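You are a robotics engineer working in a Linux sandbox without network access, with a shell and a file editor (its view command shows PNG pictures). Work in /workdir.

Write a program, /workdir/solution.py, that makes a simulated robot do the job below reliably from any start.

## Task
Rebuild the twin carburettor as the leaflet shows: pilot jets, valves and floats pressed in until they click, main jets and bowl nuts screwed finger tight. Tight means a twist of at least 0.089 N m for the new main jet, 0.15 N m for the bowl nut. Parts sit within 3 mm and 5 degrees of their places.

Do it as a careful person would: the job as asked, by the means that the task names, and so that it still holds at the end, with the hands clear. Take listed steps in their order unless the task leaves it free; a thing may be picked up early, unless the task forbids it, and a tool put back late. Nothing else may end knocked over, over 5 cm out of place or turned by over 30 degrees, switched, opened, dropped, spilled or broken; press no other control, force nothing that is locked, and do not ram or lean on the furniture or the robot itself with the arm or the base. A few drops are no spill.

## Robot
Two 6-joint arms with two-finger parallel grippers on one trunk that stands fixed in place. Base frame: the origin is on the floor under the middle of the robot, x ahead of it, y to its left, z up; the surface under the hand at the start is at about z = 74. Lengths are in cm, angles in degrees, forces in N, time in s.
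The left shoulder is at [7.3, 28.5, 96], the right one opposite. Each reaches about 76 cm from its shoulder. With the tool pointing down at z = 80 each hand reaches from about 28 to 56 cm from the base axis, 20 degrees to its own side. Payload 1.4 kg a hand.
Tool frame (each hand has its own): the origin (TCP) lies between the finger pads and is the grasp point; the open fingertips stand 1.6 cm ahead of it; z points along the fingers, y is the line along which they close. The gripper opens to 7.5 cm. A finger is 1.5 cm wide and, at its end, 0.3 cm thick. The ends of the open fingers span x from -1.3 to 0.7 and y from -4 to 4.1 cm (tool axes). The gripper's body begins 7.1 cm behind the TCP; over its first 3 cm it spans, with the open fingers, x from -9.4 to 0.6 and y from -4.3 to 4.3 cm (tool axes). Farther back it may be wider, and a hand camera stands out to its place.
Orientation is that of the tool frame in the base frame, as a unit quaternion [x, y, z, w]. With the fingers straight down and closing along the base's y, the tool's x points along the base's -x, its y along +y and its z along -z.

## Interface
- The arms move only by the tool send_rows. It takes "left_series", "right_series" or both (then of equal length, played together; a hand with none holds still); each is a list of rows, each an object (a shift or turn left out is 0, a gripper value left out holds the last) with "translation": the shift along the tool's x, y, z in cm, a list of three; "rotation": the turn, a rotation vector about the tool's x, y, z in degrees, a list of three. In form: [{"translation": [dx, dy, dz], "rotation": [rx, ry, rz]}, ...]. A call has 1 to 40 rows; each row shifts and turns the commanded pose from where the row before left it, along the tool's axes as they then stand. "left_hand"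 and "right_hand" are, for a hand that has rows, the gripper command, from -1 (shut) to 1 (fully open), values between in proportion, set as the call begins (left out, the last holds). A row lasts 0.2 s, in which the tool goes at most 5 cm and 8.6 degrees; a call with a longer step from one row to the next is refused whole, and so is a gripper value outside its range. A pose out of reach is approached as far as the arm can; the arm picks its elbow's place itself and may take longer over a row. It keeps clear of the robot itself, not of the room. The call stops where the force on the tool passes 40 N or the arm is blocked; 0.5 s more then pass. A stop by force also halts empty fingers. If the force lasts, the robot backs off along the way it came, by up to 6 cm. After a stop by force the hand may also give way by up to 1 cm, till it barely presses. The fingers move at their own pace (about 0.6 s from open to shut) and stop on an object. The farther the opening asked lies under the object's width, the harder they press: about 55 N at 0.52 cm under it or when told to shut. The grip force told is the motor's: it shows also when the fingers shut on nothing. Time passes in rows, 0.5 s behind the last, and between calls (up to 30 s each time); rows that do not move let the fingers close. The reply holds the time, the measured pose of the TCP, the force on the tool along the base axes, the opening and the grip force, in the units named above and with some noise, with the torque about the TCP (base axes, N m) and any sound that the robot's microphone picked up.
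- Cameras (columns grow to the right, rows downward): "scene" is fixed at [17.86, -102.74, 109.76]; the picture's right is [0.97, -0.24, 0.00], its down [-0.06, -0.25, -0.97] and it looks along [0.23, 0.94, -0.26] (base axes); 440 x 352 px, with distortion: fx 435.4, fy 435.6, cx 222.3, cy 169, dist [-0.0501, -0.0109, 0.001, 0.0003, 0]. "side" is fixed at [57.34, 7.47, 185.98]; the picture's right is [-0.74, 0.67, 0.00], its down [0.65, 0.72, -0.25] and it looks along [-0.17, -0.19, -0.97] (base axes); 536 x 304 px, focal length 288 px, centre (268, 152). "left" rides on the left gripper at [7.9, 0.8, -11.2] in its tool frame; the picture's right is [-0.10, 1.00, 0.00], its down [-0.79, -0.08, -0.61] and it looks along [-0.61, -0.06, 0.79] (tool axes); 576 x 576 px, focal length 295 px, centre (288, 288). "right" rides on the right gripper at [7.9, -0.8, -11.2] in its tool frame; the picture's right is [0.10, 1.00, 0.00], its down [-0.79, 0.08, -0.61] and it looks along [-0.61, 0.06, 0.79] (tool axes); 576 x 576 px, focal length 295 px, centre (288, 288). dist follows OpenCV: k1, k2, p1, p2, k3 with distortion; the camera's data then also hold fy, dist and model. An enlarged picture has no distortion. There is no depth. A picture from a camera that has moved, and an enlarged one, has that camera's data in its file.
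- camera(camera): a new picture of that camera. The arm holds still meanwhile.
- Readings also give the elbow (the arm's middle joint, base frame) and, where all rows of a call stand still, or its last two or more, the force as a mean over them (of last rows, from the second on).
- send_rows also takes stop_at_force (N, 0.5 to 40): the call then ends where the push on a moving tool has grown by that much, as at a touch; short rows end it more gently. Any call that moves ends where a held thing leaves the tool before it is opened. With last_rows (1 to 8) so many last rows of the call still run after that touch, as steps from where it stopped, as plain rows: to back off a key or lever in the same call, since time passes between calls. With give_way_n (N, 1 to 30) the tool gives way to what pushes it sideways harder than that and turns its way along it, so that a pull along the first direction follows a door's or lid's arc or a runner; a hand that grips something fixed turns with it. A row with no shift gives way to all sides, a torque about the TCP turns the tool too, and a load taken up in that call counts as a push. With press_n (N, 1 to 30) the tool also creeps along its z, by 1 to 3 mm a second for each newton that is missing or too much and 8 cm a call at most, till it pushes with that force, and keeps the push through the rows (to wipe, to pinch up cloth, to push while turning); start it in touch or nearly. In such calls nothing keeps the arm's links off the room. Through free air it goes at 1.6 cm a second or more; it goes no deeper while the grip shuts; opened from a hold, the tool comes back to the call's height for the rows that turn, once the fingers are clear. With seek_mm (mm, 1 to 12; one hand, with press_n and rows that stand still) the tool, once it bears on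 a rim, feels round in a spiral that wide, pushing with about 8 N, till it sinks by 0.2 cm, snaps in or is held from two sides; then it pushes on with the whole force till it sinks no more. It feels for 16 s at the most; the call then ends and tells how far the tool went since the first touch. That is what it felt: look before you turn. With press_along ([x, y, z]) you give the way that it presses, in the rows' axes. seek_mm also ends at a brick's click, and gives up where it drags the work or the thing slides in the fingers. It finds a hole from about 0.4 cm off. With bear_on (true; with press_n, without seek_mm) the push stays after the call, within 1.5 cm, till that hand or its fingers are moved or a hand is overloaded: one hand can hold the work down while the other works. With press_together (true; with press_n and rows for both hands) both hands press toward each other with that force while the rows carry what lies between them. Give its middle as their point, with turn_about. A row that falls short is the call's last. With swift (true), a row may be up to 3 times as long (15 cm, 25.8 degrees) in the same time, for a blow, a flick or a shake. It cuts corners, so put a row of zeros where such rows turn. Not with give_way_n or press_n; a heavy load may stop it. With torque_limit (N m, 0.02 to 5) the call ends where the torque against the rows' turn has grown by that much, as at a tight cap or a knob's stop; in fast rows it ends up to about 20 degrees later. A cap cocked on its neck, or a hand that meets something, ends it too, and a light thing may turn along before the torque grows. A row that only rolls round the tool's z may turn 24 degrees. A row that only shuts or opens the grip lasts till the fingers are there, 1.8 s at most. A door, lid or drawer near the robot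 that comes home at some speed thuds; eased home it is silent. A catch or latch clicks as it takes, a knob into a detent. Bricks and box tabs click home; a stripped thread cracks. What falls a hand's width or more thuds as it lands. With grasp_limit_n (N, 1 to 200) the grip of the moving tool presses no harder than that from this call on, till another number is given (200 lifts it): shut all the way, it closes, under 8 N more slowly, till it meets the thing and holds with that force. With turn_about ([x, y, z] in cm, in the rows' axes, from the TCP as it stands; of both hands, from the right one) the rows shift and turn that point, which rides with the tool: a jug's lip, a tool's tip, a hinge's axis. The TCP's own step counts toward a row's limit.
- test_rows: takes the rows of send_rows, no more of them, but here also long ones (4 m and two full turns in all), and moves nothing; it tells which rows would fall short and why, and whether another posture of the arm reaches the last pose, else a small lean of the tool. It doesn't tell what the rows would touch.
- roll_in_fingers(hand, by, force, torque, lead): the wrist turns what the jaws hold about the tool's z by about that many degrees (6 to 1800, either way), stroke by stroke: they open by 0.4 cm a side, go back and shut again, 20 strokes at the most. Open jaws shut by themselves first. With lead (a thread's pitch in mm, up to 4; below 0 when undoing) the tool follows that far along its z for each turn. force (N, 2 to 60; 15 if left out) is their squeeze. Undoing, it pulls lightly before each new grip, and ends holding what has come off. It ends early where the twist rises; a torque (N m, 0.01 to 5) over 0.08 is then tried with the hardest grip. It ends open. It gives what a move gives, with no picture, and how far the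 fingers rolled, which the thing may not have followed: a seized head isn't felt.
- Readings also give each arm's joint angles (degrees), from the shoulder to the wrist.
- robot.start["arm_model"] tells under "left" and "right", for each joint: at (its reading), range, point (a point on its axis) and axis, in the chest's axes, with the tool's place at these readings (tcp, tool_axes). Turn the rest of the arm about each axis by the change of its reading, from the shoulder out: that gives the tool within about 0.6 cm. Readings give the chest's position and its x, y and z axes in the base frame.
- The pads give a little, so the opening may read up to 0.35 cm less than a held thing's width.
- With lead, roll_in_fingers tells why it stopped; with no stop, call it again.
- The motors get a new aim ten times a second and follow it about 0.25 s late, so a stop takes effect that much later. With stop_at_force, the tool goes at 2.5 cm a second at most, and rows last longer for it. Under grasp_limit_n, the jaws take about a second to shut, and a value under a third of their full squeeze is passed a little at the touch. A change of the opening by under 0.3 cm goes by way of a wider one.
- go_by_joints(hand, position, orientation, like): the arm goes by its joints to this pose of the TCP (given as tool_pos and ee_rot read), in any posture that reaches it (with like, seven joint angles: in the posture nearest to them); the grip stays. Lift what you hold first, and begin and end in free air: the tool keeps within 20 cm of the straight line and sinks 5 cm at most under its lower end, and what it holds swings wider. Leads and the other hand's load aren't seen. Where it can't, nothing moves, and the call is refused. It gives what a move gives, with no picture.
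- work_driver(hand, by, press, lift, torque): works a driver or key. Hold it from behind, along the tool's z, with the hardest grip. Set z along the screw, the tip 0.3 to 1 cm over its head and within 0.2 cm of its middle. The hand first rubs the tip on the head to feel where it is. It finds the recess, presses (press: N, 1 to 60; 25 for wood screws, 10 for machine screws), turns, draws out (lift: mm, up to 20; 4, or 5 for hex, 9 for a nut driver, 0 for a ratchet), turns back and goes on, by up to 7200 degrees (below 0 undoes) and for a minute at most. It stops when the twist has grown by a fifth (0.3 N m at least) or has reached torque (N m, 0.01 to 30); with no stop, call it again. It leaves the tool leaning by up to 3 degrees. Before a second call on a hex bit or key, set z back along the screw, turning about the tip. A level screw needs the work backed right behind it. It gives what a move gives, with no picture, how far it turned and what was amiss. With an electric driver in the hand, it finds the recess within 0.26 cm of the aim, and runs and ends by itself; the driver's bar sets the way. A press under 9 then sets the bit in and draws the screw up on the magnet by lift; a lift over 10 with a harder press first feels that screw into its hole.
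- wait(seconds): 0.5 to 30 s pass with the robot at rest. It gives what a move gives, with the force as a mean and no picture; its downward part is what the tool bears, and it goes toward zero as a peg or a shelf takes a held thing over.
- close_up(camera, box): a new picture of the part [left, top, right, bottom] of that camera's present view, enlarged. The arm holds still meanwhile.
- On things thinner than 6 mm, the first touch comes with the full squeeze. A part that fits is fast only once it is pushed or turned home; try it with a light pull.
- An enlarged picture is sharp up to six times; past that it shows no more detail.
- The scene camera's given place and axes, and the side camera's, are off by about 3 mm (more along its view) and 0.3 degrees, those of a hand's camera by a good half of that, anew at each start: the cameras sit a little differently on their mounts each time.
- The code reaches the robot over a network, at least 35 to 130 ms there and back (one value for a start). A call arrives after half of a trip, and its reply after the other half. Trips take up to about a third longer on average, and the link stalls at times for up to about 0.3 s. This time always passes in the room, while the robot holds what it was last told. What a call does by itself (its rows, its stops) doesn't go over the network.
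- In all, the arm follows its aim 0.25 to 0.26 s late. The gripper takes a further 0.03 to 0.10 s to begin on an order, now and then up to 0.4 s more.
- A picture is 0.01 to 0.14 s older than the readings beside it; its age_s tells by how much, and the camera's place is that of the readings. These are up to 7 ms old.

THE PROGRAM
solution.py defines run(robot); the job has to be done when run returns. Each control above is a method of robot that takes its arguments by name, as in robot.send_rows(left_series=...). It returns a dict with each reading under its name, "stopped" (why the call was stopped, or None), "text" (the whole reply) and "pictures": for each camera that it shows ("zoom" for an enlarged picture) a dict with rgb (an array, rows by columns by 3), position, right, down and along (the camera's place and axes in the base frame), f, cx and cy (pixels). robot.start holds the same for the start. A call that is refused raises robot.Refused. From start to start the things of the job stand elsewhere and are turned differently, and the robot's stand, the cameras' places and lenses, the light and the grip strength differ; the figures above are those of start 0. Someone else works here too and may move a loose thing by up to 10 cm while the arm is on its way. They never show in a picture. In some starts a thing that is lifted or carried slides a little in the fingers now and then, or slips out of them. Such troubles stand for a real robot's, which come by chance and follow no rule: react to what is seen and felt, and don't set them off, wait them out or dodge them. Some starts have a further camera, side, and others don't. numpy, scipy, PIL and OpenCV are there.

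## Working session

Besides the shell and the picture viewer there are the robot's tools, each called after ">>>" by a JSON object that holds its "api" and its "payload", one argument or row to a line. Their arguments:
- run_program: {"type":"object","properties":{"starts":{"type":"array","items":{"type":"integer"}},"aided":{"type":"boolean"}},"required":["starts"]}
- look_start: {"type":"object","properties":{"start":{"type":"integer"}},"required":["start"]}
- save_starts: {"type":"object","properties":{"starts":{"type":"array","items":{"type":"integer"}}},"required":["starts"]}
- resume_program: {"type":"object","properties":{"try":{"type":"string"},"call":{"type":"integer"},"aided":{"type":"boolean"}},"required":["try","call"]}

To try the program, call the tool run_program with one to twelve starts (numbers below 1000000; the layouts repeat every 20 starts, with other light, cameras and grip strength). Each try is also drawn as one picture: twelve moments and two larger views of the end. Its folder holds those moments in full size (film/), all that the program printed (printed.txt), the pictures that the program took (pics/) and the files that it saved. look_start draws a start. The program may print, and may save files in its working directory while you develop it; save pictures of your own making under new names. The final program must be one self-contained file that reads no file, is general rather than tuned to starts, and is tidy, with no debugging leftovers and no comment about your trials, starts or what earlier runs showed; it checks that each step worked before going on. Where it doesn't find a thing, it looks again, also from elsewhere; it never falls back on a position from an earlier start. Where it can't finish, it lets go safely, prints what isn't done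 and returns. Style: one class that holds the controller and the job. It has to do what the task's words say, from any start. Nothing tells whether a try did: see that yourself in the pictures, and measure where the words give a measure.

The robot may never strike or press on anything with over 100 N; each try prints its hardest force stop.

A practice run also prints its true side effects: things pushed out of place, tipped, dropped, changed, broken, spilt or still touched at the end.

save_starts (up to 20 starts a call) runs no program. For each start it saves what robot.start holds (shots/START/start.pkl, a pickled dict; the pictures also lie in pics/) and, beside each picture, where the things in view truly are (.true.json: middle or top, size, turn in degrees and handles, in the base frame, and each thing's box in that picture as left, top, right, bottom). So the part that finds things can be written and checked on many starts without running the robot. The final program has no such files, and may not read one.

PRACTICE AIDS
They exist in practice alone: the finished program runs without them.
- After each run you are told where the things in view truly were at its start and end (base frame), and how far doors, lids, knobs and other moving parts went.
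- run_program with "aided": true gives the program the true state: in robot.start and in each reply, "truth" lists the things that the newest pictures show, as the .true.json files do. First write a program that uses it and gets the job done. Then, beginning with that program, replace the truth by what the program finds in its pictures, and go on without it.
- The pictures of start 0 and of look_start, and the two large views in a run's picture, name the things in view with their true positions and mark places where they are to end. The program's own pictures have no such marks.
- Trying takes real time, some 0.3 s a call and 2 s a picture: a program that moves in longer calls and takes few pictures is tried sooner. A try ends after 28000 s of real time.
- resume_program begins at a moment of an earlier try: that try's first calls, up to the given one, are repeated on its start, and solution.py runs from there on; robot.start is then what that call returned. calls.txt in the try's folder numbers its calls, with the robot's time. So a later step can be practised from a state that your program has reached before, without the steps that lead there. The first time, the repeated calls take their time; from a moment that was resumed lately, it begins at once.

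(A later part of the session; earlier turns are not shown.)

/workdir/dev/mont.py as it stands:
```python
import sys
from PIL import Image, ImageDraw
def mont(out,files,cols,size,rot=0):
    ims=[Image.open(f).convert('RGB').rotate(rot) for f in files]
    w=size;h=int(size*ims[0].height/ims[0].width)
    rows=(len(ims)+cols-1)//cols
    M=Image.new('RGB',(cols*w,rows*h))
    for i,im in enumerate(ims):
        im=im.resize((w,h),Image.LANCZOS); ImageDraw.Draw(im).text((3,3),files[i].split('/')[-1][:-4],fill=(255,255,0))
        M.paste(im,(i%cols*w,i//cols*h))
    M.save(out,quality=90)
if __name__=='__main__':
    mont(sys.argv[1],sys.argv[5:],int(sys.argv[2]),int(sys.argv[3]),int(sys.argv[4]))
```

>>> {"api": "run_program", "payload": {
  "starts": [120,121,122,125,129,127,131,133,138,123],
  "aided": true
}}

```text
start 120: the program ran to its end; ended at 1496 s after 689 calls; force stops 0; side effects: none; picture: runs/041_start120/film.png
truly, at the start (base frame, cm): twin carburettor middle [48.5, -12.5, 80.2], turned -84.0 degrees; emulsion tube middle [34.5, -1.5, 75.6], turned 40.0 degrees; bowl gasket middle [52.8, 9.0, 75.9], turned -90.0 degrees; carburettor bowl middle [52.8, 19.0, 76.5], turned -90.0 degrees; emulsion tube middle [42.3, -45.9, 76.4], turned -88.0 degrees; bowl gasket middle [51.5, -41.1, 75.9], turned -89.0 degrees; carburettor bowl middle [51.3, -31.1, 76.5], turned -89.0 degrees; new main jet middle [37.2, 16.2, 77.5], turned -90.0 degrees; new pilot jet middle [44.2, 25.9, 75.1], turned 86.0 degrees; float valve middle [33.0, 2.1, 74.9], turned -16.0 degrees; carburettor float middle [53.0, 32.1, 75.2], turned 165.0 degrees; bowl nut middle [31.1, 23.2, 75.9], turned -47.0 degrees; new main jet middle [35.7, -34.2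, 77.5], turned -89.0 degrees; new pilot jet middle [32.8, -49.2, 75.1], turned 151.0 degrees; float valve middle [31.0, -31.7, 74.9], turned -65.0 degrees; carburettor float middle [33.9, -10.6, 75.2], turned -166.0 degrees
truly, at the end (base frame, cm): twin carburettor middle [48.5, -12.5, 80.2], turned -84.0 degrees; emulsion tube middle [48.0, -7.0, 85.7], turned 26.0 degrees; bowl gasket middle [52.7, 9.2, 75.9], turned -91.0 degrees; carburettor bowl middle [52.8, 19.0, 76.5], turned -90.0 degrees; emulsion tube middle [49.1, -18.0, 85.7], turned -87.0 degrees; bowl gasket middle [51.4, -41.1, 75.9], turned -89.0 degrees; carburettor bowl middle [51.2, -31.1, 76.5], turned -89.0 degrees; new main jet middle [37.2, 16.2, 77.5], turned -90.0 degrees; new pilot jet middle [44.2, 25.9, 75.1], turned 86.0 degrees; float valve middle [30.6, 2.1, 74.9], turned -162.0 degrees; carburettor float middle [59.9, -17.1, 75.2], turned -160.0 degrees; bowl nut middle [31.1, 23.2, 75.9], turned -47.0 degrees; new main jet middle [35.7, -34.2, 77.5], turned -89.0 degrees; new pilot jet middle [32.8, -49.2, 75.1], turned 151.0 degrees; float valve middle [31.0, -31.7, 74.9], turned -65.0 degrees; carburettor float middle [48.2, -7.0, 85.2], turned -84.0 degrees
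The carburettor is rebuilt.

start 121: the program ran to its end; ended at 1461 s after 732 calls; force stops 0; side effects: none; picture: runs/041_start121/film.png
truly, at the start (base frame, cm): twin carburettor middle [47.2, -1.5, 80.2], turned -98.0 degrees; emulsion tube middle [26.4, 2.2, 75.6], turned 69.0 degrees; bowl gasket middle [47.8, 19.0, 75.9], turned -90.0 degrees; carburettor bowl middle [51.7, 35.6, 76.3], turned -177.0 degrees; emulsion tube middle [26.9, 12.8, 75.6], turned -176.0 degrees; bowl gasket middle [47.8, -31.0, 75.9], turned -90.0 degrees; carburettor bowl middle [47.8, -21.0, 76.5], turned -90.0 degrees; new main jet middle [32.2, 26.2, 77.5], turned -90.0 degrees; new pilot jet middle [27.7, 34.6, 75.1], turned -110.0 degrees; float valve middle [31.4, 5.9, 74.9], turned 146.0 degrees; carburettor float middle [40.3, 29.9, 76.0], turned 29.0 degrees; bowl nut middle [29.3, -3.9, 75.9], turned 84.0 degrees; new main jet middle [32.2, -23.8, 77.5], turned -90.0 degrees; new pilot jet middle [37.0, -13.9, 75.1], turned 106.0 degrees; float valve middle [26.7, -32.1, 74.9], turned -56.0 degrees; carburettor float middle [31.7, -43.4, 75.2], turned -136.0 degrees
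truly, at the end (base frame, cm): twin carburettor middle [47.2, -1.5, 80.2], turned -98.0 degrees; bowl gasket middle [47.7, 18.9, 75.9], turned -90.0 degrees; carburettor bowl middle [51.7, 35.6, 76.3], turned -177.0 degrees; bowl gasket middle [47.8, -31.0, 75.9], turned -90.0 degrees; carburettor bowl middle [47.8, -21.0, 76.5], turned -90.0 degrees; new main jet middle [32.2, 26.2, 77.5], turned -90.0 degrees; new pilot jet middle [27.7, 34.6, 75.1], turned -110.0 degrees; float valve middle [31.4, 5.9, 74.9], turned 146.0 degrees; carburettor float middle [37.5, -24.6, 77.7], turned 45.0 degrees; bowl nut middle [29.3, -3.9, 75.9], turned 84.0 degrees; new main jet middle [32.2, -23.8, 77.5], turned -90.0 degrees; float valve middle [26.7, -32.1, 74.9], turned -56.0 degrees; carburettor float middle [48.3, 3.9, 85.2], turned -98.0 degrees; bowl nut middle [26.6, -23.2, 75.9], turned 113.0 degrees; fallen leaf middle [30.5, 54.2, 74.2], turned -125.0 degrees; fallen leaf middle [37.0, 63.0, 74.2], turned 153.0 degrees
The carburettor is rebuilt.

start 122: the program ran to its end; ended at 1971 s after 888 calls; force stops 0; side effects: none; picture: runs/041_start122/film.png
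truly, at the start (base frame, cm): twin carburettor middle [44.1, -6.5, 80.2], turned 69.0 degrees; emulsion tube middle [22.0, 18.2, 75.6], turned 144.0 degrees; bowl gasket middle [42.8, 14.0, 75.9], turned -90.0 degrees; carburettor bowl middle [30.4, 36.9, 75.7], turned -70.0 degrees; emulsion tube middle [34.4, -43.9, 75.6], turned 176.0 degrees; bowl gasket middle [42.8, -36.0, 75.9], turned -90.0 degrees; carburettor bowl middle [42.8, -26.0, 76.5], turned -90.0 degrees; new main jet middle [27.2, 21.2, 77.5], turned -90.0 degrees; new pilot jet middle [30.1, -4.0, 75.1], turned -13.0 degrees; float valve middle [23.5, 22.7, 74.9], turned -20.0 degrees; carburettor float middle [28.4, 3.2, 75.2], turned 36.0 degrees; bowl nut middle [30.9, 24.8, 76.7], turned 162.0 degrees; new main jet middle [27.2, -28.8, 77.5], turned -90.0 degrees; new pilot jet middle [29.7, -10.6, 75.1], turned 164.0 degrees; float valve middle [37.8, -46.1, 74.9], turned 123.0 degrees; carburettor float middle [33.0, -26.0, 76.0], turned -90.0 degrees
truly, at the end (base frame, cm): twin carburettor middle [41.7, -3.0, 80.2], turned 48.0 degrees; bowl gasket middle [43.1, 15.1, 75.9], turned -87.0 degrees; carburettor bowl middle [30.4, 36.9, 75.7], turned -70.0 degrees; bowl gasket middle [42.8, -36.0, 75.9], turned -90.0 degrees; carburettor bowl middle [42.8, -26.0, 76.5], turned -90.0 degrees; new pilot jet middle [27.9, -5.5, 74.4], turned -127.0 degrees; carburettor float middle [37.9, -6.9, 85.2], turned 50.0 degrees; bowl nut middle [30.8, 25.4, 76.7], turned 165.0 degrees; new pilot jet middle [25.4, -9.1, 74.4], turned -96.0 degrees; float valve middle [37.8, -46.1, 74.9], turned 123.0 degrees; carburettor float middle [46.2, 0.6, 86.8], turned 44.0 degrees; bowl nut middle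 [25.4, -12.1, 75.9], turned 2.0 degrees; carburettor parts board middle [37.1, 20.0, 75.7], turned -87.0 degrees; carburettor parts board middle [37.0, -31.0, 75.7], turned -90.0 degrees; carburettor leaflet middle [65.0, 4.0, 87.3], turned -90.0 degrees; big screwdriver middle [60.6, -51.1, 75.3], turned 33.0 degrees

start 125: the program ran to its end; ended at 1238 s after 641 calls; force stops 0; side effects: none; picture: runs/041_start125/film.png
truly, at the start (base frame, cm): twin carburettor middle [47.5, -9.8, 80.2], turned -83.0 degrees; emulsion tube middle [31.7, 26.6, 75.6], turned -132.0 degrees; bowl gasket middle [47.8, 9.0, 75.9], turned -90.0 degrees; carburettor bowl middle [51.8, 24.1, 76.4], turned -179.0 degrees; emulsion tube middle [37.4, -13.7, 75.6], turned 171.0 degrees; bowl gasket middle [48.8, -40.6, 75.9], turned -94.0 degrees; carburettor bowl middle [50.5, -27.7, 76.5], turned 100.0 degrees; new main jet middle [32.2, 16.2, 77.5], turned -90.0 degrees; new pilot jet middle [38.8, 27.9, 75.1], turned 147.0 degrees; float valve middle [36.6, -3.3, 74.9], turned -7.0 degrees; carburettor float middle [38.1, 19.0, 76.0], turned -90.0 degrees; bowl nut middle [31.3, -12.9, 75.9], turned 104.0 degrees; new main jet middle [33.6, -32.4, 77.5], turned -94.0 degrees; new pilot jet middle [26.4, -33.3, 75.1], turned 152.0 degrees; float valve middle [38.3, -50.9, 74.9], turned -17.0 degrees; carburettor float middle [39.6, -30.0, 76.0], turned -94.0 degrees
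truly, at the end (base frame, cm): twin carburettor middle [45.6, -1.8, 80.2], turned -63.0 degrees; bowl gasket middle [43.0, 3.0, 84.9], turned -63.0 degrees; carburettor bowl middle [48.9, 30.1, 76.4], turned 151.0 degrees; emulsion tube middle [37.4, -13.7, 75.6], turned 171.0 degrees; bowl gasket middle [42.6, 11.1, 78.6], turned -141.0 degrees; carburettor bowl middle [39.5, 13.7, 76.8], turned -99.0 degrees; float valve middle [36.6, -3.3, 74.9], turned -7.0 degrees; carburettor float middle [43.3, 3.2, 85.2], turned -63.0 degrees; bowl nut middle [31.3, -12.9, 75.9], turned 104.0 degrees; new main jet middle [33.6, -32.4, 77.5], turned -94.0 degrees; new pilot jet middle [26.4, -33.3, 75.1], turned 152.0 degrees; float valve middle [38.3, -50.9, 74.9], turned -17.0 degrees; carburettor float middle [48.3, -6.6, 85.2], turned -62.0 degrees; bowl nut middle [29.6, -19.6, 75.9], turned 51.0 degrees; fallen leaf middle [37.0, 53.0, 74.2], turned 153.0 degrees; carburettor parts board middle [43.3, -35.2, 75.7], turned -94.0 degrees
The carburettor is rebuilt.

start 129: the program ran to its end; ended at 1867 s after 927 calls; force stops 0; side effects: cb tube0 on the floor; cb tube1 is still touched; picture: runs/041_start129/film.png
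truly, at the start (base frame, cm): twin carburettor middle [39.8, 3.4, 80.2], turned -177.0 degrees; emulsion tube middle [30.3, 13.7, 76.7], turned -109.0 degrees; bowl gasket middle [47.6, 17.3, 75.9], turned -92.0 degrees; carburettor bowl middle [41.9, 40.1, 75.7], turned -40.0 degrees; emulsion tube middle [29.2, -16.0, 75.6], turned 96.0 degrees; bowl gasket middle [47.8, -31.0, 75.9], turned -90.0 degrees; carburettor bowl middle [47.6, -11.8, 76.2], turned 60.0 degrees; new main jet middle [32.4, 25.2, 77.5], turned -92.0 degrees; new pilot jet middle [26.7, 19.6, 75.1], turned -52.0 degrees; float valve middle [36.8, 28.8, 75.7], turned -1.0 degrees; carburettor float middle [49.1, 24.7, 76.0], turned 85.0 degrees; bowl nut middle [37.4, 23.9, 76.7], turned 23.0 degrees; new main jet middle [32.2, -23.8, 77.5], turned -90.0 degrees; new pilot jet middle [36.7, -6.0, 75.1], turned 140.0 degrees; float valve middle [37.4, -25.6, 75.7], turned 51.0 degrees; carburettor float middle [31.2, -38.0, 75.6], turned 103.0 degrees
truly, at the end (base frame, cm): twin carburettor middle [39.8, 3.4, 80.2], turned -177.0 degrees; bowl gasket middle [45.3, 3.6, 84.9], turned 3.0 degrees; carburettor bowl middle [41.9, 40.1, 75.7], turned -40.0 degrees; emulsion tube middle [34.4, 3.3, 88.0], turned 70.0 degrees; bowl gasket middle [34.3, 3.2, 84.9], turned 3.0 degrees; carburettor bowl middle [47.7, -11.7, 76.2], turned 61.0 degrees; new main jet middle [32.4, 25.2, 77.5], turned -92.0 degrees; new pilot jet middle [26.7, 19.6, 75.1], turned -52.0 degrees; float valve middle [36.8, 28.8, 75.7], turned -1.0 degrees; carburettor float middle [45.4, 3.4, 85.2], turned -177.0 degrees; bowl nut middle [37.4, 24.0, 76.7], turned 23.0 degrees; carburettor float middle [41.9, -9.8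, 76.4], turned 156.0 degrees; bowl nut middle [30.9, -7.3, 75.9], turned 146.0 degrees; carburettor parts board middle [42.1, 22.6, 75.7], turned -92.0 degrees; fallen leaf middle [30.5, 54.2, 74.2], turned -125.0 degrees; carburettor parts board middle [42.2, -26.0, 75.7], turned -90.0 degrees

start 127: the program ran to its end; ended at 1365 s after 663 calls; force stops 0; side effects: none; picture: runs/041_start127/film.png
truly, at the start (base frame, cm): twin carburettor middle [41.0, -6.0, 80.2], turned -90.0 degrees; emulsion tube middle [32.2, 10.4, 76.4], turned -70.0 degrees; bowl gasket middle [42.8, 14.0, 75.9], turned -90.0 degrees; carburettor bowl middle [33.0, 30.5, 76.3], turned 82.0 degrees; emulsion tube middle [35.5, -25.1, 76.4], turned -136.0 degrees; bowl gasket middle [42.8, -36.0, 75.9], turned -90.0 degrees; carburettor bowl middle [46.5, -24.7, 76.5], turned 149.0 degrees; new main jet middle [27.2, 21.2, 77.5], turned -90.0 degrees; new pilot jet middle [46.2, 7.3, 75.1], turned -138.0 degrees; float valve middle [22.9, 20.3, 74.9], turned 72.0 degrees; carburettor float middle [27.4, 5.1, 75.2], turned -168.0 degrees; bowl nut middle [34.4, 19.1, 76.7], turned -107.0 degrees; new main jet middle [27.2, -28.8, 77.5], turned -90.0 degrees; new pilot jet middle [42.0, -42.1, 75.1], turned 106.0 degrees; float valve middle [22.4, -29.2, 74.9], turned 61.0 degrees; carburettor float middle [38.5, -49.5, 75.2], turned 135.0 degrees
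truly, at the end (base frame, cm): twin carburettor middle [41.0, -6.0, 80.2], turned -90.0 degrees; emulsion tube middle [41.1, -0.5, 85.7], turned -112.0 degrees; bowl gasket middle [42.8, 14.0, 75.9], turned -90.0 degrees; carburettor bowl middle [32.7, 30.9, 76.3], turned 83.0 degrees; emulsion tube middle [41.0, -11.5, 85.7], turned -10.0 degrees; bowl gasket middle [42.8, -36.0, 75.9], turned -90.0 degrees; carburettor bowl middle [46.5, -24.7, 76.5], turned 149.0 degrees; new main jet middle [27.2, 21.2, 77.5], turned -90.0 degrees; new pilot jet middle [39.2, -0.5, 85.3], turned 107.0 degrees; float valve middle [22.9, 20.3, 74.9], turned 72.0 degrees; carburettor float middle [27.4, 5.1, 75.2], turned -168.0 degrees; bowl nut middle [34.4, 19.1, 76.7], turned -107.0 degrees; new main jet middle [27.2, -28.8, 77.5], turned -90.0 degrees; new pilot jet middle [39.2, -11.5, 85.3], turned 136.0 degrees; float valve middle [22.4, -29.2, 74.9], turned 61.0 degrees; carburettor float middle [38.5, -49.5, 75.2], turned 135.0 degrees
The carburettor is rebuilt.

start 131: the program ran to its end; ended at 2073 s after 783 calls; force stops 0; side effects: none; picture: runs/041_start131/film.png
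truly, at the start (base frame, cm): twin carburettor middle [43.4, -11.0, 80.2], turned -86.0 degrees; emulsion tube middle [21.3, 26.7, 75.6], turned -16.0 degrees; bowl gasket middle [46.0, 12.9, 75.9], turned -91.0 degrees; carburettor bowl middle [46.2, 22.9, 76.5], turned -91.0 degrees; emulsion tube middle [21.7, -50.3, 75.6], turned 79.0 degrees; bowl gasket middle [43.9, -40.7, 75.9], turned -89.0 degrees; carburettor bowl middle [43.7, -30.7, 76.5], turned -89.0 degrees; new main jet middle [30.6, 20.4, 77.5], turned -91.0 degrees; new pilot jet middle [22.6, -12.7, 75.1], turned -107.0 degrees; float valve middle [26.9, -4.4, 74.9], turned -134.0 degrees; carburettor float middle [42.5, 30.8, 75.5], turned -6.0 degrees; bowl nut middle [26.6, 0.1, 75.9], turned -15.0 degrees; new main jet middle [28.2, -33.8, 77.5], turned -89.0 degrees; new pilot jet middle [23.3, -38.9, 75.1], turned -18.0 degrees; float valve middle [29.3, -50.1, 74.5], turned 1.0 degrees; carburettor float middle [33.5, -35.9, 76.0], turned -95.0 degrees
truly, at the end (base frame, cm): twin carburettor middle [43.4, -11.0, 80.2], turned -86.0 degrees; emulsion tube middle [43.0, -5.5, 85.7], turned 98.0 degrees; bowl gasket middle [46.0, 12.9, 75.9], turned -91.0 degrees; carburettor bowl middle [46.2, 22.9, 76.5], turned -91.0 degrees; emulsion tube middle [43.8, -16.4, 85.7], turned -79.0 degrees; bowl gasket middle [43.9, -40.7, 75.9], turned -89.0 degrees; carburettor bowl middle [43.7, -30.7, 76.5], turned -89.0 degrees; carburettor float middle [42.5, 30.8, 75.5], turned -6.0 degrees; bowl nut middle [26.6, 0.1, 75.9], turned -16.0 degrees; new main jet middle [28.2, -33.8, 77.5], turned -89.0 degrees; new pilot jet middle [23.3, -38.9, 75.1], turned -18.0 degrees; float valve middle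 [21.6, -12.5, 74.5], turned -89.0 degrees; carburettor float middle [33.5, -36.0, 76.0], turned -95.0 degrees; bowl nut middle [31.7, -20.9, 75.9], turned -1.0 degrees; fallen leaf middle [25.5, 44.2, 74.2], turned -125.0 degrees; fallen leaf middle [32.0, 53.0, 74.2], turned 153.0 degrees

start 133: the program ran to its end; ended at 1809 s after 667 calls; force stops 0; side effects: none; picture: runs/041_start133/film.png
truly, at the start (base frame, cm): twin carburettor middle [42.2, -0.8, 80.2], turned -88.0 degrees; emulsion tube middle [29.6, 22.8, 76.4], turned 140.0 degrees; bowl gasket middle [42.8, 19.0, 75.9], turned -90.0 degrees; carburettor bowl middle [43.6, 35.1, 76.4], turned -167.0 degrees; bowl gasket middle [41.1, -30.3, 75.9], turned -85.0 degrees; carburettor bowl middle [40.2, -20.3, 76.5], turned -85.0 degrees; new main jet middle [27.2, 26.2, 77.5], turned -90.0 degrees; new pilot jet middle [24.7, 12.4, 75.1], turned -112.0 degrees; float valve middle [36.5, 34.9, 74.9], turned -167.0 degrees; carburettor float middle [26.7, 40.4, 75.2], turned -96.0 degrees; bowl nut middle [27.6, 6.4, 75.9], turned -72.0 degrees; new main jet middle [25.0, -24.5, 77.5], turned -85.0 degrees; new pilot jet middle [35.5, -39.1, 75.1], turned 143.0 degrees; float valve middle [30.7, -29.6, 75.7], turned -83.0 degrees; carburettor float middle [25.7, -0.1, 75.2], turned 107.0 degrees; bowl nut middle [26.6, -7.2, 75.9], turned -114.0 degrees
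truly, at the end (base frame, cm): twin carburettor middle [42.2, -0.8, 80.2], turned -88.0 degrees; emulsion tube middle [29.6, 22.8, 76.4], turned 142.0 degrees; bowl gasket middle [42.8, 19.0, 75.9], turned -90.0 degrees; carburettor bowl middle [43.6, 35.1, 76.4], turned -167.0 degrees; emulsion tube middle [27.9, -40.3, 75.6], turned -113.0 degrees; bowl gasket middle [41.1, -30.3, 75.9], turned -85.0 degrees; carburettor bowl middle [40.2, -20.3, 76.5], turned -85.0 degrees; new main jet middle [27.2, 26.2, 77.5], turned -90.0 degrees; new pilot jet middle [25.4, 7.2, 75.1], turned 111.0 degrees; float valve middle [36.5, 34.9, 74.9], turned -167.0 degrees; carburettor float middle [26.7, 40.4, 75.2], turned -96.0 degrees; bowl nut middle [24.9, -22.2, 79.3], turned 180.0 degrees; new main jet middle [25.0, -24.5, 77.5], turned -85.0 degrees; new pilot jet middle [40.2, 4.6, 85.3], turned -127.0 degrees; float valve middle [30.7, -29.6, 75.7], turned -83.0 degrees; carburettor float middle [25.7, -0.1, 75.2], turned 107.0 degrees

start 138: the program ran to its end; ended at 765 s after 433 calls; force stops 0; side effects: none; picture: runs/041_start138/film.png
truly, at the start (base frame, cm): twin carburettor middle [42.6, -10.9, 80.2], turned -87.0 degrees; emulsion tube middle [26.7, -7.9, 75.6], turned -46.0 degrees; bowl gasket middle [43.3, 8.5, 75.9], turned -91.0 degrees; carburettor bowl middle [46.8, 20.2, 76.5], turned -58.0 degrees; emulsion tube middle [32.8, -0.8, 75.6], turned 93.0 degrees; bowl gasket middle [42.8, -41.0, 75.9], turned -90.0 degrees; carburettor bowl middle [42.8, -31.0, 76.5], turned -90.0 degrees; new main jet middle [27.8, 15.9, 77.5], turned -91.0 degrees; new pilot jet middle [32.0, 12.6, 75.9], turned 166.0 degrees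; float valve middle [35.0, 15.3, 75.7], turned 62.0 degrees; carburettor float middle [33.5, 32.5, 75.2], turned -99.0 degrees; bowl nut middle [22.1, 21.6, 75.9], turned -139.0 degrees; new main jet middle [27.2, -33.8, 77.5], turned -90.0 degrees; new pilot jet middle [27.4, -24.5, 75.1], turned -34.0 degrees; float valve middle [23.6, -44.9, 74.9], turned -5.0 degrees; carburettor float middle [24.7, -17.0, 75.2], turned 130.0 degrees
truly, at the end (base frame, cm): twin carburettor middle [42.5, -10.9, 80.2], turned -87.0 degrees; emulsion tube middle [42.8, -16.4, 85.7], turned -56.0 degrees; bowl gasket middle [43.3, 8.5, 75.9], turned -91.0 degrees; carburettor bowl middle [46.8, 20.2, 76.5], turned -58.0 degrees; emulsion tube middle [42.3, -5.4, 85.7], turned 95.0 degrees; bowl gasket middle [42.8, -41.0, 75.9], turned -90.0 degrees; carburettor bowl middle [42.8, -31.0, 76.5], turned -90.0 degrees; new main jet middle [42.3, -5.4, 87.4], turned -29.0 degrees; new pilot jet middle [32.0, 12.6, 75.9], turned 166.0 degrees; float valve middle [35.0, 15.3, 75.7], turned 62.0 degrees; carburettor float middle [33.5, 32.5, 75.2], turned -99.0 degrees; bowl nut middle [22.1, 21.6, 75.9], turned -139.0 degrees; new main jet middle [42.8, -16.4, 87.4], turned -28.0 degrees; new pilot jet middle [27.4, -24.5, 75.1], turned -34.0 degrees; float valve middle [23.6, -44.9, 74.9], turned -5.0 degrees; carburettor float middle [24.7, -17.0, 75.2], turned 130.0 degrees
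The carburettor is rebuilt.

start 123: the program ran to its end; ended at 1470 s after 630 calls; force stops 0; side effects: none; picture: runs/041_start123/film.png
truly, at the start (base frame, cm): twin carburettor middle [54.0, -10.7, 80.2], turned -97.0 degrees; emulsion tube middle [37.5, 4.2, 76.4], turned 42.0 degrees; bowl gasket middle [52.8, 9.0, 75.9], turned -90.0 degrees; carburettor bowl middle [56.8, 25.3, 76.3], turned -166.0 degrees; emulsion tube middle [40.9, -8.8, 75.6], turned -144.0 degrees; bowl gasket middle [52.8, -41.0, 75.9], turned -90.0 degrees; carburettor bowl middle [53.2, -28.9, 76.5], turned 104.0 degrees; new main jet middle [37.2, 16.2, 77.5], turned -90.0 degrees; new pilot jet middle [45.7, 16.8, 75.9], turned -95.0 degrees; float valve middle [49.0, 14.6, 75.7], turned 140.0 degrees; carburettor float middle [44.6, 31.5, 75.2], turned -170.0 degrees; bowl nut middle [44.0, 21.1, 76.7], turned -121.0 degrees; new main jet middle [37.2, -33.8, 77.5], turned -90.0 degrees; new pilot jet middle [39.8, -43.9, 75.9], turned 35.0 degrees; float valve middle [44.3, -36.6, 75.7], turned -57.0 degrees; carburettor float middle [36.1, -18.2, 75.2], turned 157.0 degrees
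truly, at the end (base frame, cm): twin carburettor middle [54.0, -10.7, 80.2], turned -97.0 degrees; emulsion tube middle [37.5, 4.2, 76.4], turned 42.0 degrees; bowl gasket middle [54.9, -4.1, 84.9], turned -98.0 degrees; carburettor bowl middle [58.9, 13.2, 76.8], turned -137.0 degrees; emulsion tube middle [40.9, -8.8, 75.6], turned -144.0 degrees; bowl gasket middle [53.9, -34.6, 77.0], turned -92.0 degrees; carburettor bowl middle [53.2, -28.9, 76.5], turned 104.0 degrees; carburettor float middle [44.6, 31.5, 75.2], turned -170.0 degrees; bowl nut middle [44.0, 21.1, 76.7], turned -121.0 degrees; new main jet middle [37.2, -33.8, 77.5], turned -90.0 degrees; new pilot jet middle [39.8, -43.9, 75.9], turned 35.0 degrees; float valve middle [44.3, -36.6, 75.7], turned -57.0 degrees; carburettor float middle [36.1, -18.2, 75.2], turned 157.0 degrees; bowl nut middle [54.1, -52.2, 75.9], turned -54.0 degrees; fallen leaf middle [42.0, 53.0, 74.2], turned 153.0 degrees; carburettor parts board middle [47.0, -36.0, 75.7], turned -90.0 degrees
The carburettor is rebuilt.
```

```bash
cd /workdir; for s in 120 121 122 125; do echo "== $s"; grep -E "SETBACK|PLAN|DROP|GIVE|DONE|CRASH|FOUND|Error|Exception|OBST" runs/041_start$s/log.txt | grep -v "on purpose" | sed 's/\(FOUND \[[^]]*\]\).*/\1/' | cut -c1-165; done
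```

```text
== 120
54 t101 FOUND []
54 t101 PLAN [35.1 -1.1 75.7] up 1.00 [r 10/1.50>10/0.10 c5 @[48.6 -6.8 84.1]]
85 t169 DONE emulsion tube 0 cpu 41 [([48.0, -7.0, 85.7], 0), ([42.3, -45.9, 76.4], 0)]
85 t169 PLAN [ 43.1 -45.7  76.4] up 1.00 [r 10/1.50>10/0.10 c4 @[ 49.8 -17.7  84.2]]
119 t208 DONE emulsion tube 1 cpu 42 [([48.0, -7.0, 85.7], 0), ([49.1, -18.0, 85.7], 0)]
119 t208 PLAN [53.5 32.4 75.2] up 1.00 [l 29/0.89>30/0.16 c11 @[48.5 -6.8 84.1]]
DROP ('float', 0) [-15.9    7.18   2.92]
207 t367 FOUND []
207 t367 PLAN [54.5 11.7 76.7] up 0.96 [l 40/0.94>30/0.16 c12 @[48.6 -6.8 84. ]]
DROP ('float', 0) [-1.07 -0.92  4.52]
291 t544 FOUND ['float valve']
295 t584 PLAN [34.6 -3.  75.1] up -1.00 [r 49/0.31>-40/0.12 c17 @[ 38.5 -48.9  76.6]] [r 60/0.89>-30/0.75 c13 @[ 37.7 -49.7  74. ]] [r 20/0.35>20/0.19 c7 @[48.6 -6.8
319 t652 PLAN [ 37.8 -49.8  77.2] up -0.00 [r 60/1.16>-30/0.75 c13 @[ 37.7 -49.7  74. ]] [r 20/0.35>20/0.19 c7 @[48.6 -6.8 84. ]]
345 t694 PLAN [ 37.7 -49.8  75.5] up 1.00 [r 20/0.37>20/0.19 c7 @[48.6 -6.8 84. ]]
DROP ('float', 0) [3.27 0.4  6.7 ]
430 t833 FOUND ['float valve']
434 t873 PLAN [ 34.5 -10.4  75.1] up 1.00 [r 20/0.84>20/0.19 c7 @[48.6 -6.7 84. ]]
462 t926 DONE float 0 cpu 214 [([59.9, -17.1, 75.2], 180), ([48.2, -7.0, 85.2], 0)]
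462 t926 OBSTACLE None
462 t926 SETBACK the float cannot be brought to its seat
530 t1050 FOUND ['float valve']
534 t1089 OBSTACLE None
534 t1089 SETBACK the float cannot be brought to its seat
603 t1234 FOUND ['float valve']
612 t1299 OBSTACLE None
612 t1299 SETBACK the float cannot be brought to its seat
681 t1438 FOUND ['float', 'float valve']
685 t1477 SETBACK no float is to be seen
GIVE UP float 1
== 121
54 t98 FOUND []
54 t98 PLAN [26.1 12.7 75.6] up 1.00 [l 20/1.50>20/0.05 c5 @[47.2  3.5 84.2]]
81 t162 DONE emulsion tube 0 cpu 39 [([26.4, 2.2, 75.6], 0), ([48.0, 3.9, 85.7], 0)]
81 t162 PLAN [25.5  2.1 75.6] up 1.00 [r 10/1.50>10/0.10 c4 @[45.5 -7.3 84.2]]
112 t203 DONE emulsion tube 1 cpu 41 [([46.5, -6.9, 85.7], 0), ([48.0, 3.9, 85.7], 1)]
112 t203 PLAN [39.7 29.7 76. ] up 1.00 [l 10/0.97>10/1.01 c4 @[32.5 37.4 74. ]] [l 20/0.95>20/0.19 c6 @[47.2  3.5 84.1]]
136 t239 PLAN [32.6 37.8 75.4] up 1.00 [l 19/1.11>20/0.19 c7 @[47.2  3.5 84.1]]
DROP ('float', 0) [-2.58  0.28  4.29]
220 t377 FOUND []
220 t377 PLAN [ 30.4 -43.8  75.2] up 1.00 [r 31/0.96>30/0.16 c9 @[47.3  3.5 84.1]]
DROP ('float', 0) [5.28 3.37 5.02]
303 t548 FOUND []
303 t548 PLAN [40.7 28.7 76. ] up -1.00 [l -29/0.30>60/1.09 c15 @[ 35.5 -23.6  77.4]] [r -40/0.87>50/0.57 c11 @[32.2 10.3 74. ]] [l 20/0.95>20/0.19 c6 @[47.2  3.5 84
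328 t616 PLAN [56.7  8.7 75.8] up -0.96 [l 45/0.28>-45/1.36 c12 @[39.5 38.4 76.6]] [l 55/0.86>-35/0.68 c12 @[32.5 37.3 74. ]] [l 20/0.95>20/0.19 c7 @[47.2  3.5 84.1]
347 t658 PLAN [39.3 37.  77.1] up 0.00 [l -45/0.65>45/0.77 c12 @[39.5 37.3 74. ]] [l 20/0.95>20/0.19 c7 @[47.2  3.5 84.1]]
370 t706 PLAN [39.9 37.1 75.3] up 1.00 [l 20/1.04>20/0.19 c7 @[47.2  3.5 84.1]]
DROP ('float', 0) [-18.3   -3.16   1.89]
450 t842 FOUND ['float']
450 t842 PLAN [46.9 23.2 76.9] up 0.96 [l 34/0.69>20/0.19 c8 @[47.2  3.5 84.2]]
480 t909 DONE float 0 cpu 188 [([37.5, -24.6, 77.7], 90), ([48.3, 3.9, 85.2], 0)]
533 t1004 FOUND ['float']
533 t1004 SETBACK no float is to be seen
599 t1148 FOUND ['float']
599 t1148 SETBACK no float is to be seen
665 t1291 FOUND ['float']
665 t1291 SETBACK no float is to be seen
731 t1431 FOUND ['float']
731 t1431 SETBACK no float is to be seen
GIVE UP float 1
== 122
54 t100 FOUND []
54 t100 PLAN [ 33.5 -44.9  75.7] up 1.00 [r 10/1.50>10/0.10 c4 @[ 42.2 -12.9  84.1]]
82 t160 DONE emulsion tube 0 cpu 40 [([22.0, 18.2, 75.6], 0), ([42.2, -11.7, 85.7], 0)]
82 t160 PLAN [23.  17.5 75.6] up 1.00 [l 20/1.50>20/0.05 c6 @[46.6 -2.8 84.2]]
115 t206 DONE emulsion tube 1 cpu 42 [([46.1, -1.3, 85.7], 1), ([42.2, -11.7, 85.7], 0)]
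115 t206 PLAN [ 26.8 -29.6  77.6] up 1.00 [r 10/0.19>10/0.13 c6 @[ 42.4 -13.   86.7]]
230 t392 DONE main jet 0 cpu 51 [([27.2, 21.2, 77.5], 0), ([42.1, -11.7, 87.4], 0)]
230 t392 PLAN [28.2 20.4 77.6] up 1.00 [l 20/0.12>20/0.07 c7 @[46.4 -2.8 86.8]]
385 t624 DONE main jet 1 cpu 61 [([46.0, -1.4, 87.4], 0), ([42.1, -11.6, 87.4], 0)]
385 t624 PLAN [29.   2.3 75.2] up 1.00 [r 10/1.05>10/0.23 c5 @[ 42.2 -12.8  84.1]]
387 t629 SETBACK the float is not where it was
457 t748 FOUND []
457 t748 PLAN [34.7  0.2 75.2] up 1.00 [l 30/0.91>30/0.16 c7 @[ 42.2 -12.9  84.1]]
DROP ('float', 0) [-0.1   0.07  1.03]
482 t813 SETBACK stopped in row 11 (left hand): the held thing left the tool; the commanded pose is now the measured one
537 t906 FOUND ['pilot jet']
552 t1017 DONE float 0 cpu 170 [([37.9, -6.9, 85.2], 0), ([33.0, -26.0, 76.0], 0)]
552 t1017 PLAN [ 32.7 -26.9  76. ] up 1.00 [r -20/0.37>-20/0.15 c12 @[45.9 -0.2 84. ]]
DROP ('float', 1) [3.11 0.22 6.64]
635 t1159 FOUND ['float', 'pilot jet']
670 t1341 SETBACK no float is to be seen
739 t1476 FOUND ['float', 'pilot jet']
775 t1634 SETBACK no float is to be seen
844 t1770 FOUND ['float', 'pilot jet']
885 t1958 SETBACK no float is to be seen
CRASH Traceback (most recent call last):
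    if s.reading['clock']>UNTIL: raise Exception('too late')
Exception: too late
== 125
54 t100 FOUND []
54 t100 PLAN [39.1 19.3 76. ] up 1.00 [l 30/0.87>30/0.16 c9 @[47.9 -4.  84.1]]
DROP ('float', 0) [-0.   -0.04  0.81]
92 t185 PLAN [39.4 16.2 76.1] up 1.00 [r 31/1.03>30/0.16 c10 @[47.9 -4.  84.1]]
DROP ('float', 0) [-2.73 -0.02  3.9 ]
185 t339 FOUND []
185 t339 PLAN [40.6  5.9 76. ] up 1.00 [l 30/0.82>30/0.16 c14 @[48.  -4.  84.1]]
212 t401 DONE float 0 cpu 68 [([47.1, -4.3, 85.2], 0), ([39.6, -30.0, 76.0], 0)]
212 t401 PLAN [ 40.9 -29.7  76. ] up 1.00 [r 11/1.04>10/0.24 c5 @[ 49.2 -15.   84.1]]
DROP ('float', 1) [ 7.12 -3.25  4.33]
297 t545 FOUND []
297 t545 PLAN [ 37.9 -20.7  75.2] up -1.00 [r 30/0.53>30/0.45 c6 @[38.5 16.  77.2]] [l 50/0.28>-40/1.16 c12 @[42.5 20.5 77.4]] [r 60/1.09>-30/0.39 c12 @[ 34.8 -47.9 
319 t609 PLAN [38.7 16.6 76.1] up -1.00 [l 49/0.43>-40/1.16 c11 @[42.5 20.5 77.4]] [r 60/1.09>-30/0.39 c12 @[ 34.8 -47.9  74. ]] [r 10/0.77>10/0.24 c6 @[ 49.3 -15.  
344 t668 PLAN [42.7 19.3 77.9] up -0.00 [r 55/1.38>-35/0.40 c12 @[ 34.8 -47.9  74. ]] [r 10/0.77>10/0.24 c6 @[ 49.3 -15.   84.1]]
365 t713 PLAN [ 34.9 -48.5  75.4] up 1.00 [r 9/0.74>10/0.24 c6 @[ 49.3 -15.   84.1]]
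DROP ('float', 1) [-0.05  0.    1.04]
409 t770 PLAN [ 40.9 -32.9  76.1] up 1.00 [r 31/1.05>30/0.16 c9 @[ 49.2 -15.   84.1]]
436 t804 DONE float 1 cpu 135 [([47.1, -4.3, 85.2], 0), ([48.3, -15.2, 85.2], 0)]
436 t804 PLAN [ 50.  -40.3  75.8] up 1.00 [r 20/0.67>20/-0.03 c9 @[47.9 -4.1 84.8]]
DROP ('gasket', 0) [18.89  2.4   3.41]
515 t940 FOUND []
515 t940 PLAN [48.9  9.3 75.9] up 1.00 [r 30/0.57>30/-0.03 c11 @[47.9 -4.1 84.8]]
DROP ('gasket', 0) [0.19 0.06 5.17]
537 t1004 PLAN [ 52.  -24.5  76.5] up 0.69 [r 40/-0.14>-50/1.50 c38 @[ 34.7 -47.9  78.1]] [r 30/0.06>30/-0.03 c12 @[ 49.3 -15.   84.8]]
548 t1026 SETBACK the gasket is not seen between the fingers
551 t1031 PLAN [ 52.  -24.6  76.5] up 0.68 [r 56/-0.15>-35/1.50 c38 @[ 34.7 -47.9  78.1]] [r 30/0.06>30/-0.03 c12 @[ 49.3 -15.   84.8]]
553 t1047 SETBACK the gasket is not where it was
621 t1169 FOUND []
621 t1169 OBSTACLE bowl
632 t1215 SETBACK stopped in row 23 (right hand): the held thing left the tool; the commanded pose is now the measured one
635 t1219 PLAN [ 52.5 -23.9  76.7] up 0.82 [r 12/0.12>20/0.10 c12 @[ 44.3 -30.1  74.8]] [r 30/0.11>30/-0.03 c12 @[ 49.3 -15.   84.8]]
637 t1229 SETBACK the gasket is not where it was
GIVE UP gasket 1
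```

```bash
cd /workdir; dev/lg 041 122 470 484 200; echo; dev/lg 041 125 621 637 200; rm -f pics/m.jpg; python dev/mont.py pics/m.jpg 5 320 0 runs/041_start122/v/04[78]*.jpg runs/041_start125/v/06[23]*.jpg; ls runs/041_start122/v/04[78]*.jpg runs/041_start125/v/06[23]*.jpg | wc -l
```

```text
470 t797 settled 1 [.11 .09 .06]
474 t802 settled 4 [-.03 -.07 -. ]
475 t802 carb [-.07 .01 . ] [-. . -.] share .79 len 88.0
476 t803 settled 1 [ .01 .02 -.19]
476 t803 hover [-. -.02] h 1.19 tilt .2 F [1.1, -.3, .7] Tz -.04 op 4.61
 # 478 send_rows None ['heard: snap']
478 t806 SETBACK dropped on purpose
481 t810 ===== float 0 1
 # 482 send_rows stopped in row 11 (left hand): the held thing left the tool; the commanded pose is now the measured one []
482 t813 SETBACK stopped in row 11 (left hand): the held thing left the tool; the commanded pose is now the measured one
483 t813 ===== float 0 2

621 t1169 FOUND [] []
621 t1169 OBSTACLE bowl
623 t1202 locate [-.03 -.11 .1 ] [1.3 .1 .1] share .57 len 103.7
624 t1202 board [-.01 -.1 .05] [-. -. -.2] share .88 len 15.9
625 t1204 settled 1 [-.08 -.04 -.03]
626 t1205 settled 1 [-.03 .08 .11]
627 t1205 locate [-.04 .07 .04] [ .1 .3 -.1] share .57 len 100.8
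629 t1207 settled 2 [-.02 .02 .02]
630 t1208 shut 5.56 27.4 [-. -.01 1.78]
631 t1210 bring 3.93 1.22 [ 53. 67. -38. 27. 5. -6.]
 # 632 send_rows stopped in row 23 (right hand): the held thing left the tool; the commanded pose is now the measured one []
632 t1215 SETBACK stopped in row 23 (right hand): the held thing left the tool; the commanded pose is now the measured one
635 t1219 ===== gasket 1 3
635 t1219 PLAN [ 52.5 -23.9 76.7] up .82 [r 12/.12>20/.10 c12 @[ 44.3 -30.1 74.8]] [r 30/.11>30/-.03 c12 @[ 49.3 -15. 84.8]]
637 t1229 locate [-.63 1.52 -.09] [-.9 .9 4.3] share .11 len 71.6
637 t1229 SETBACK the gasket is not where it was
9
```

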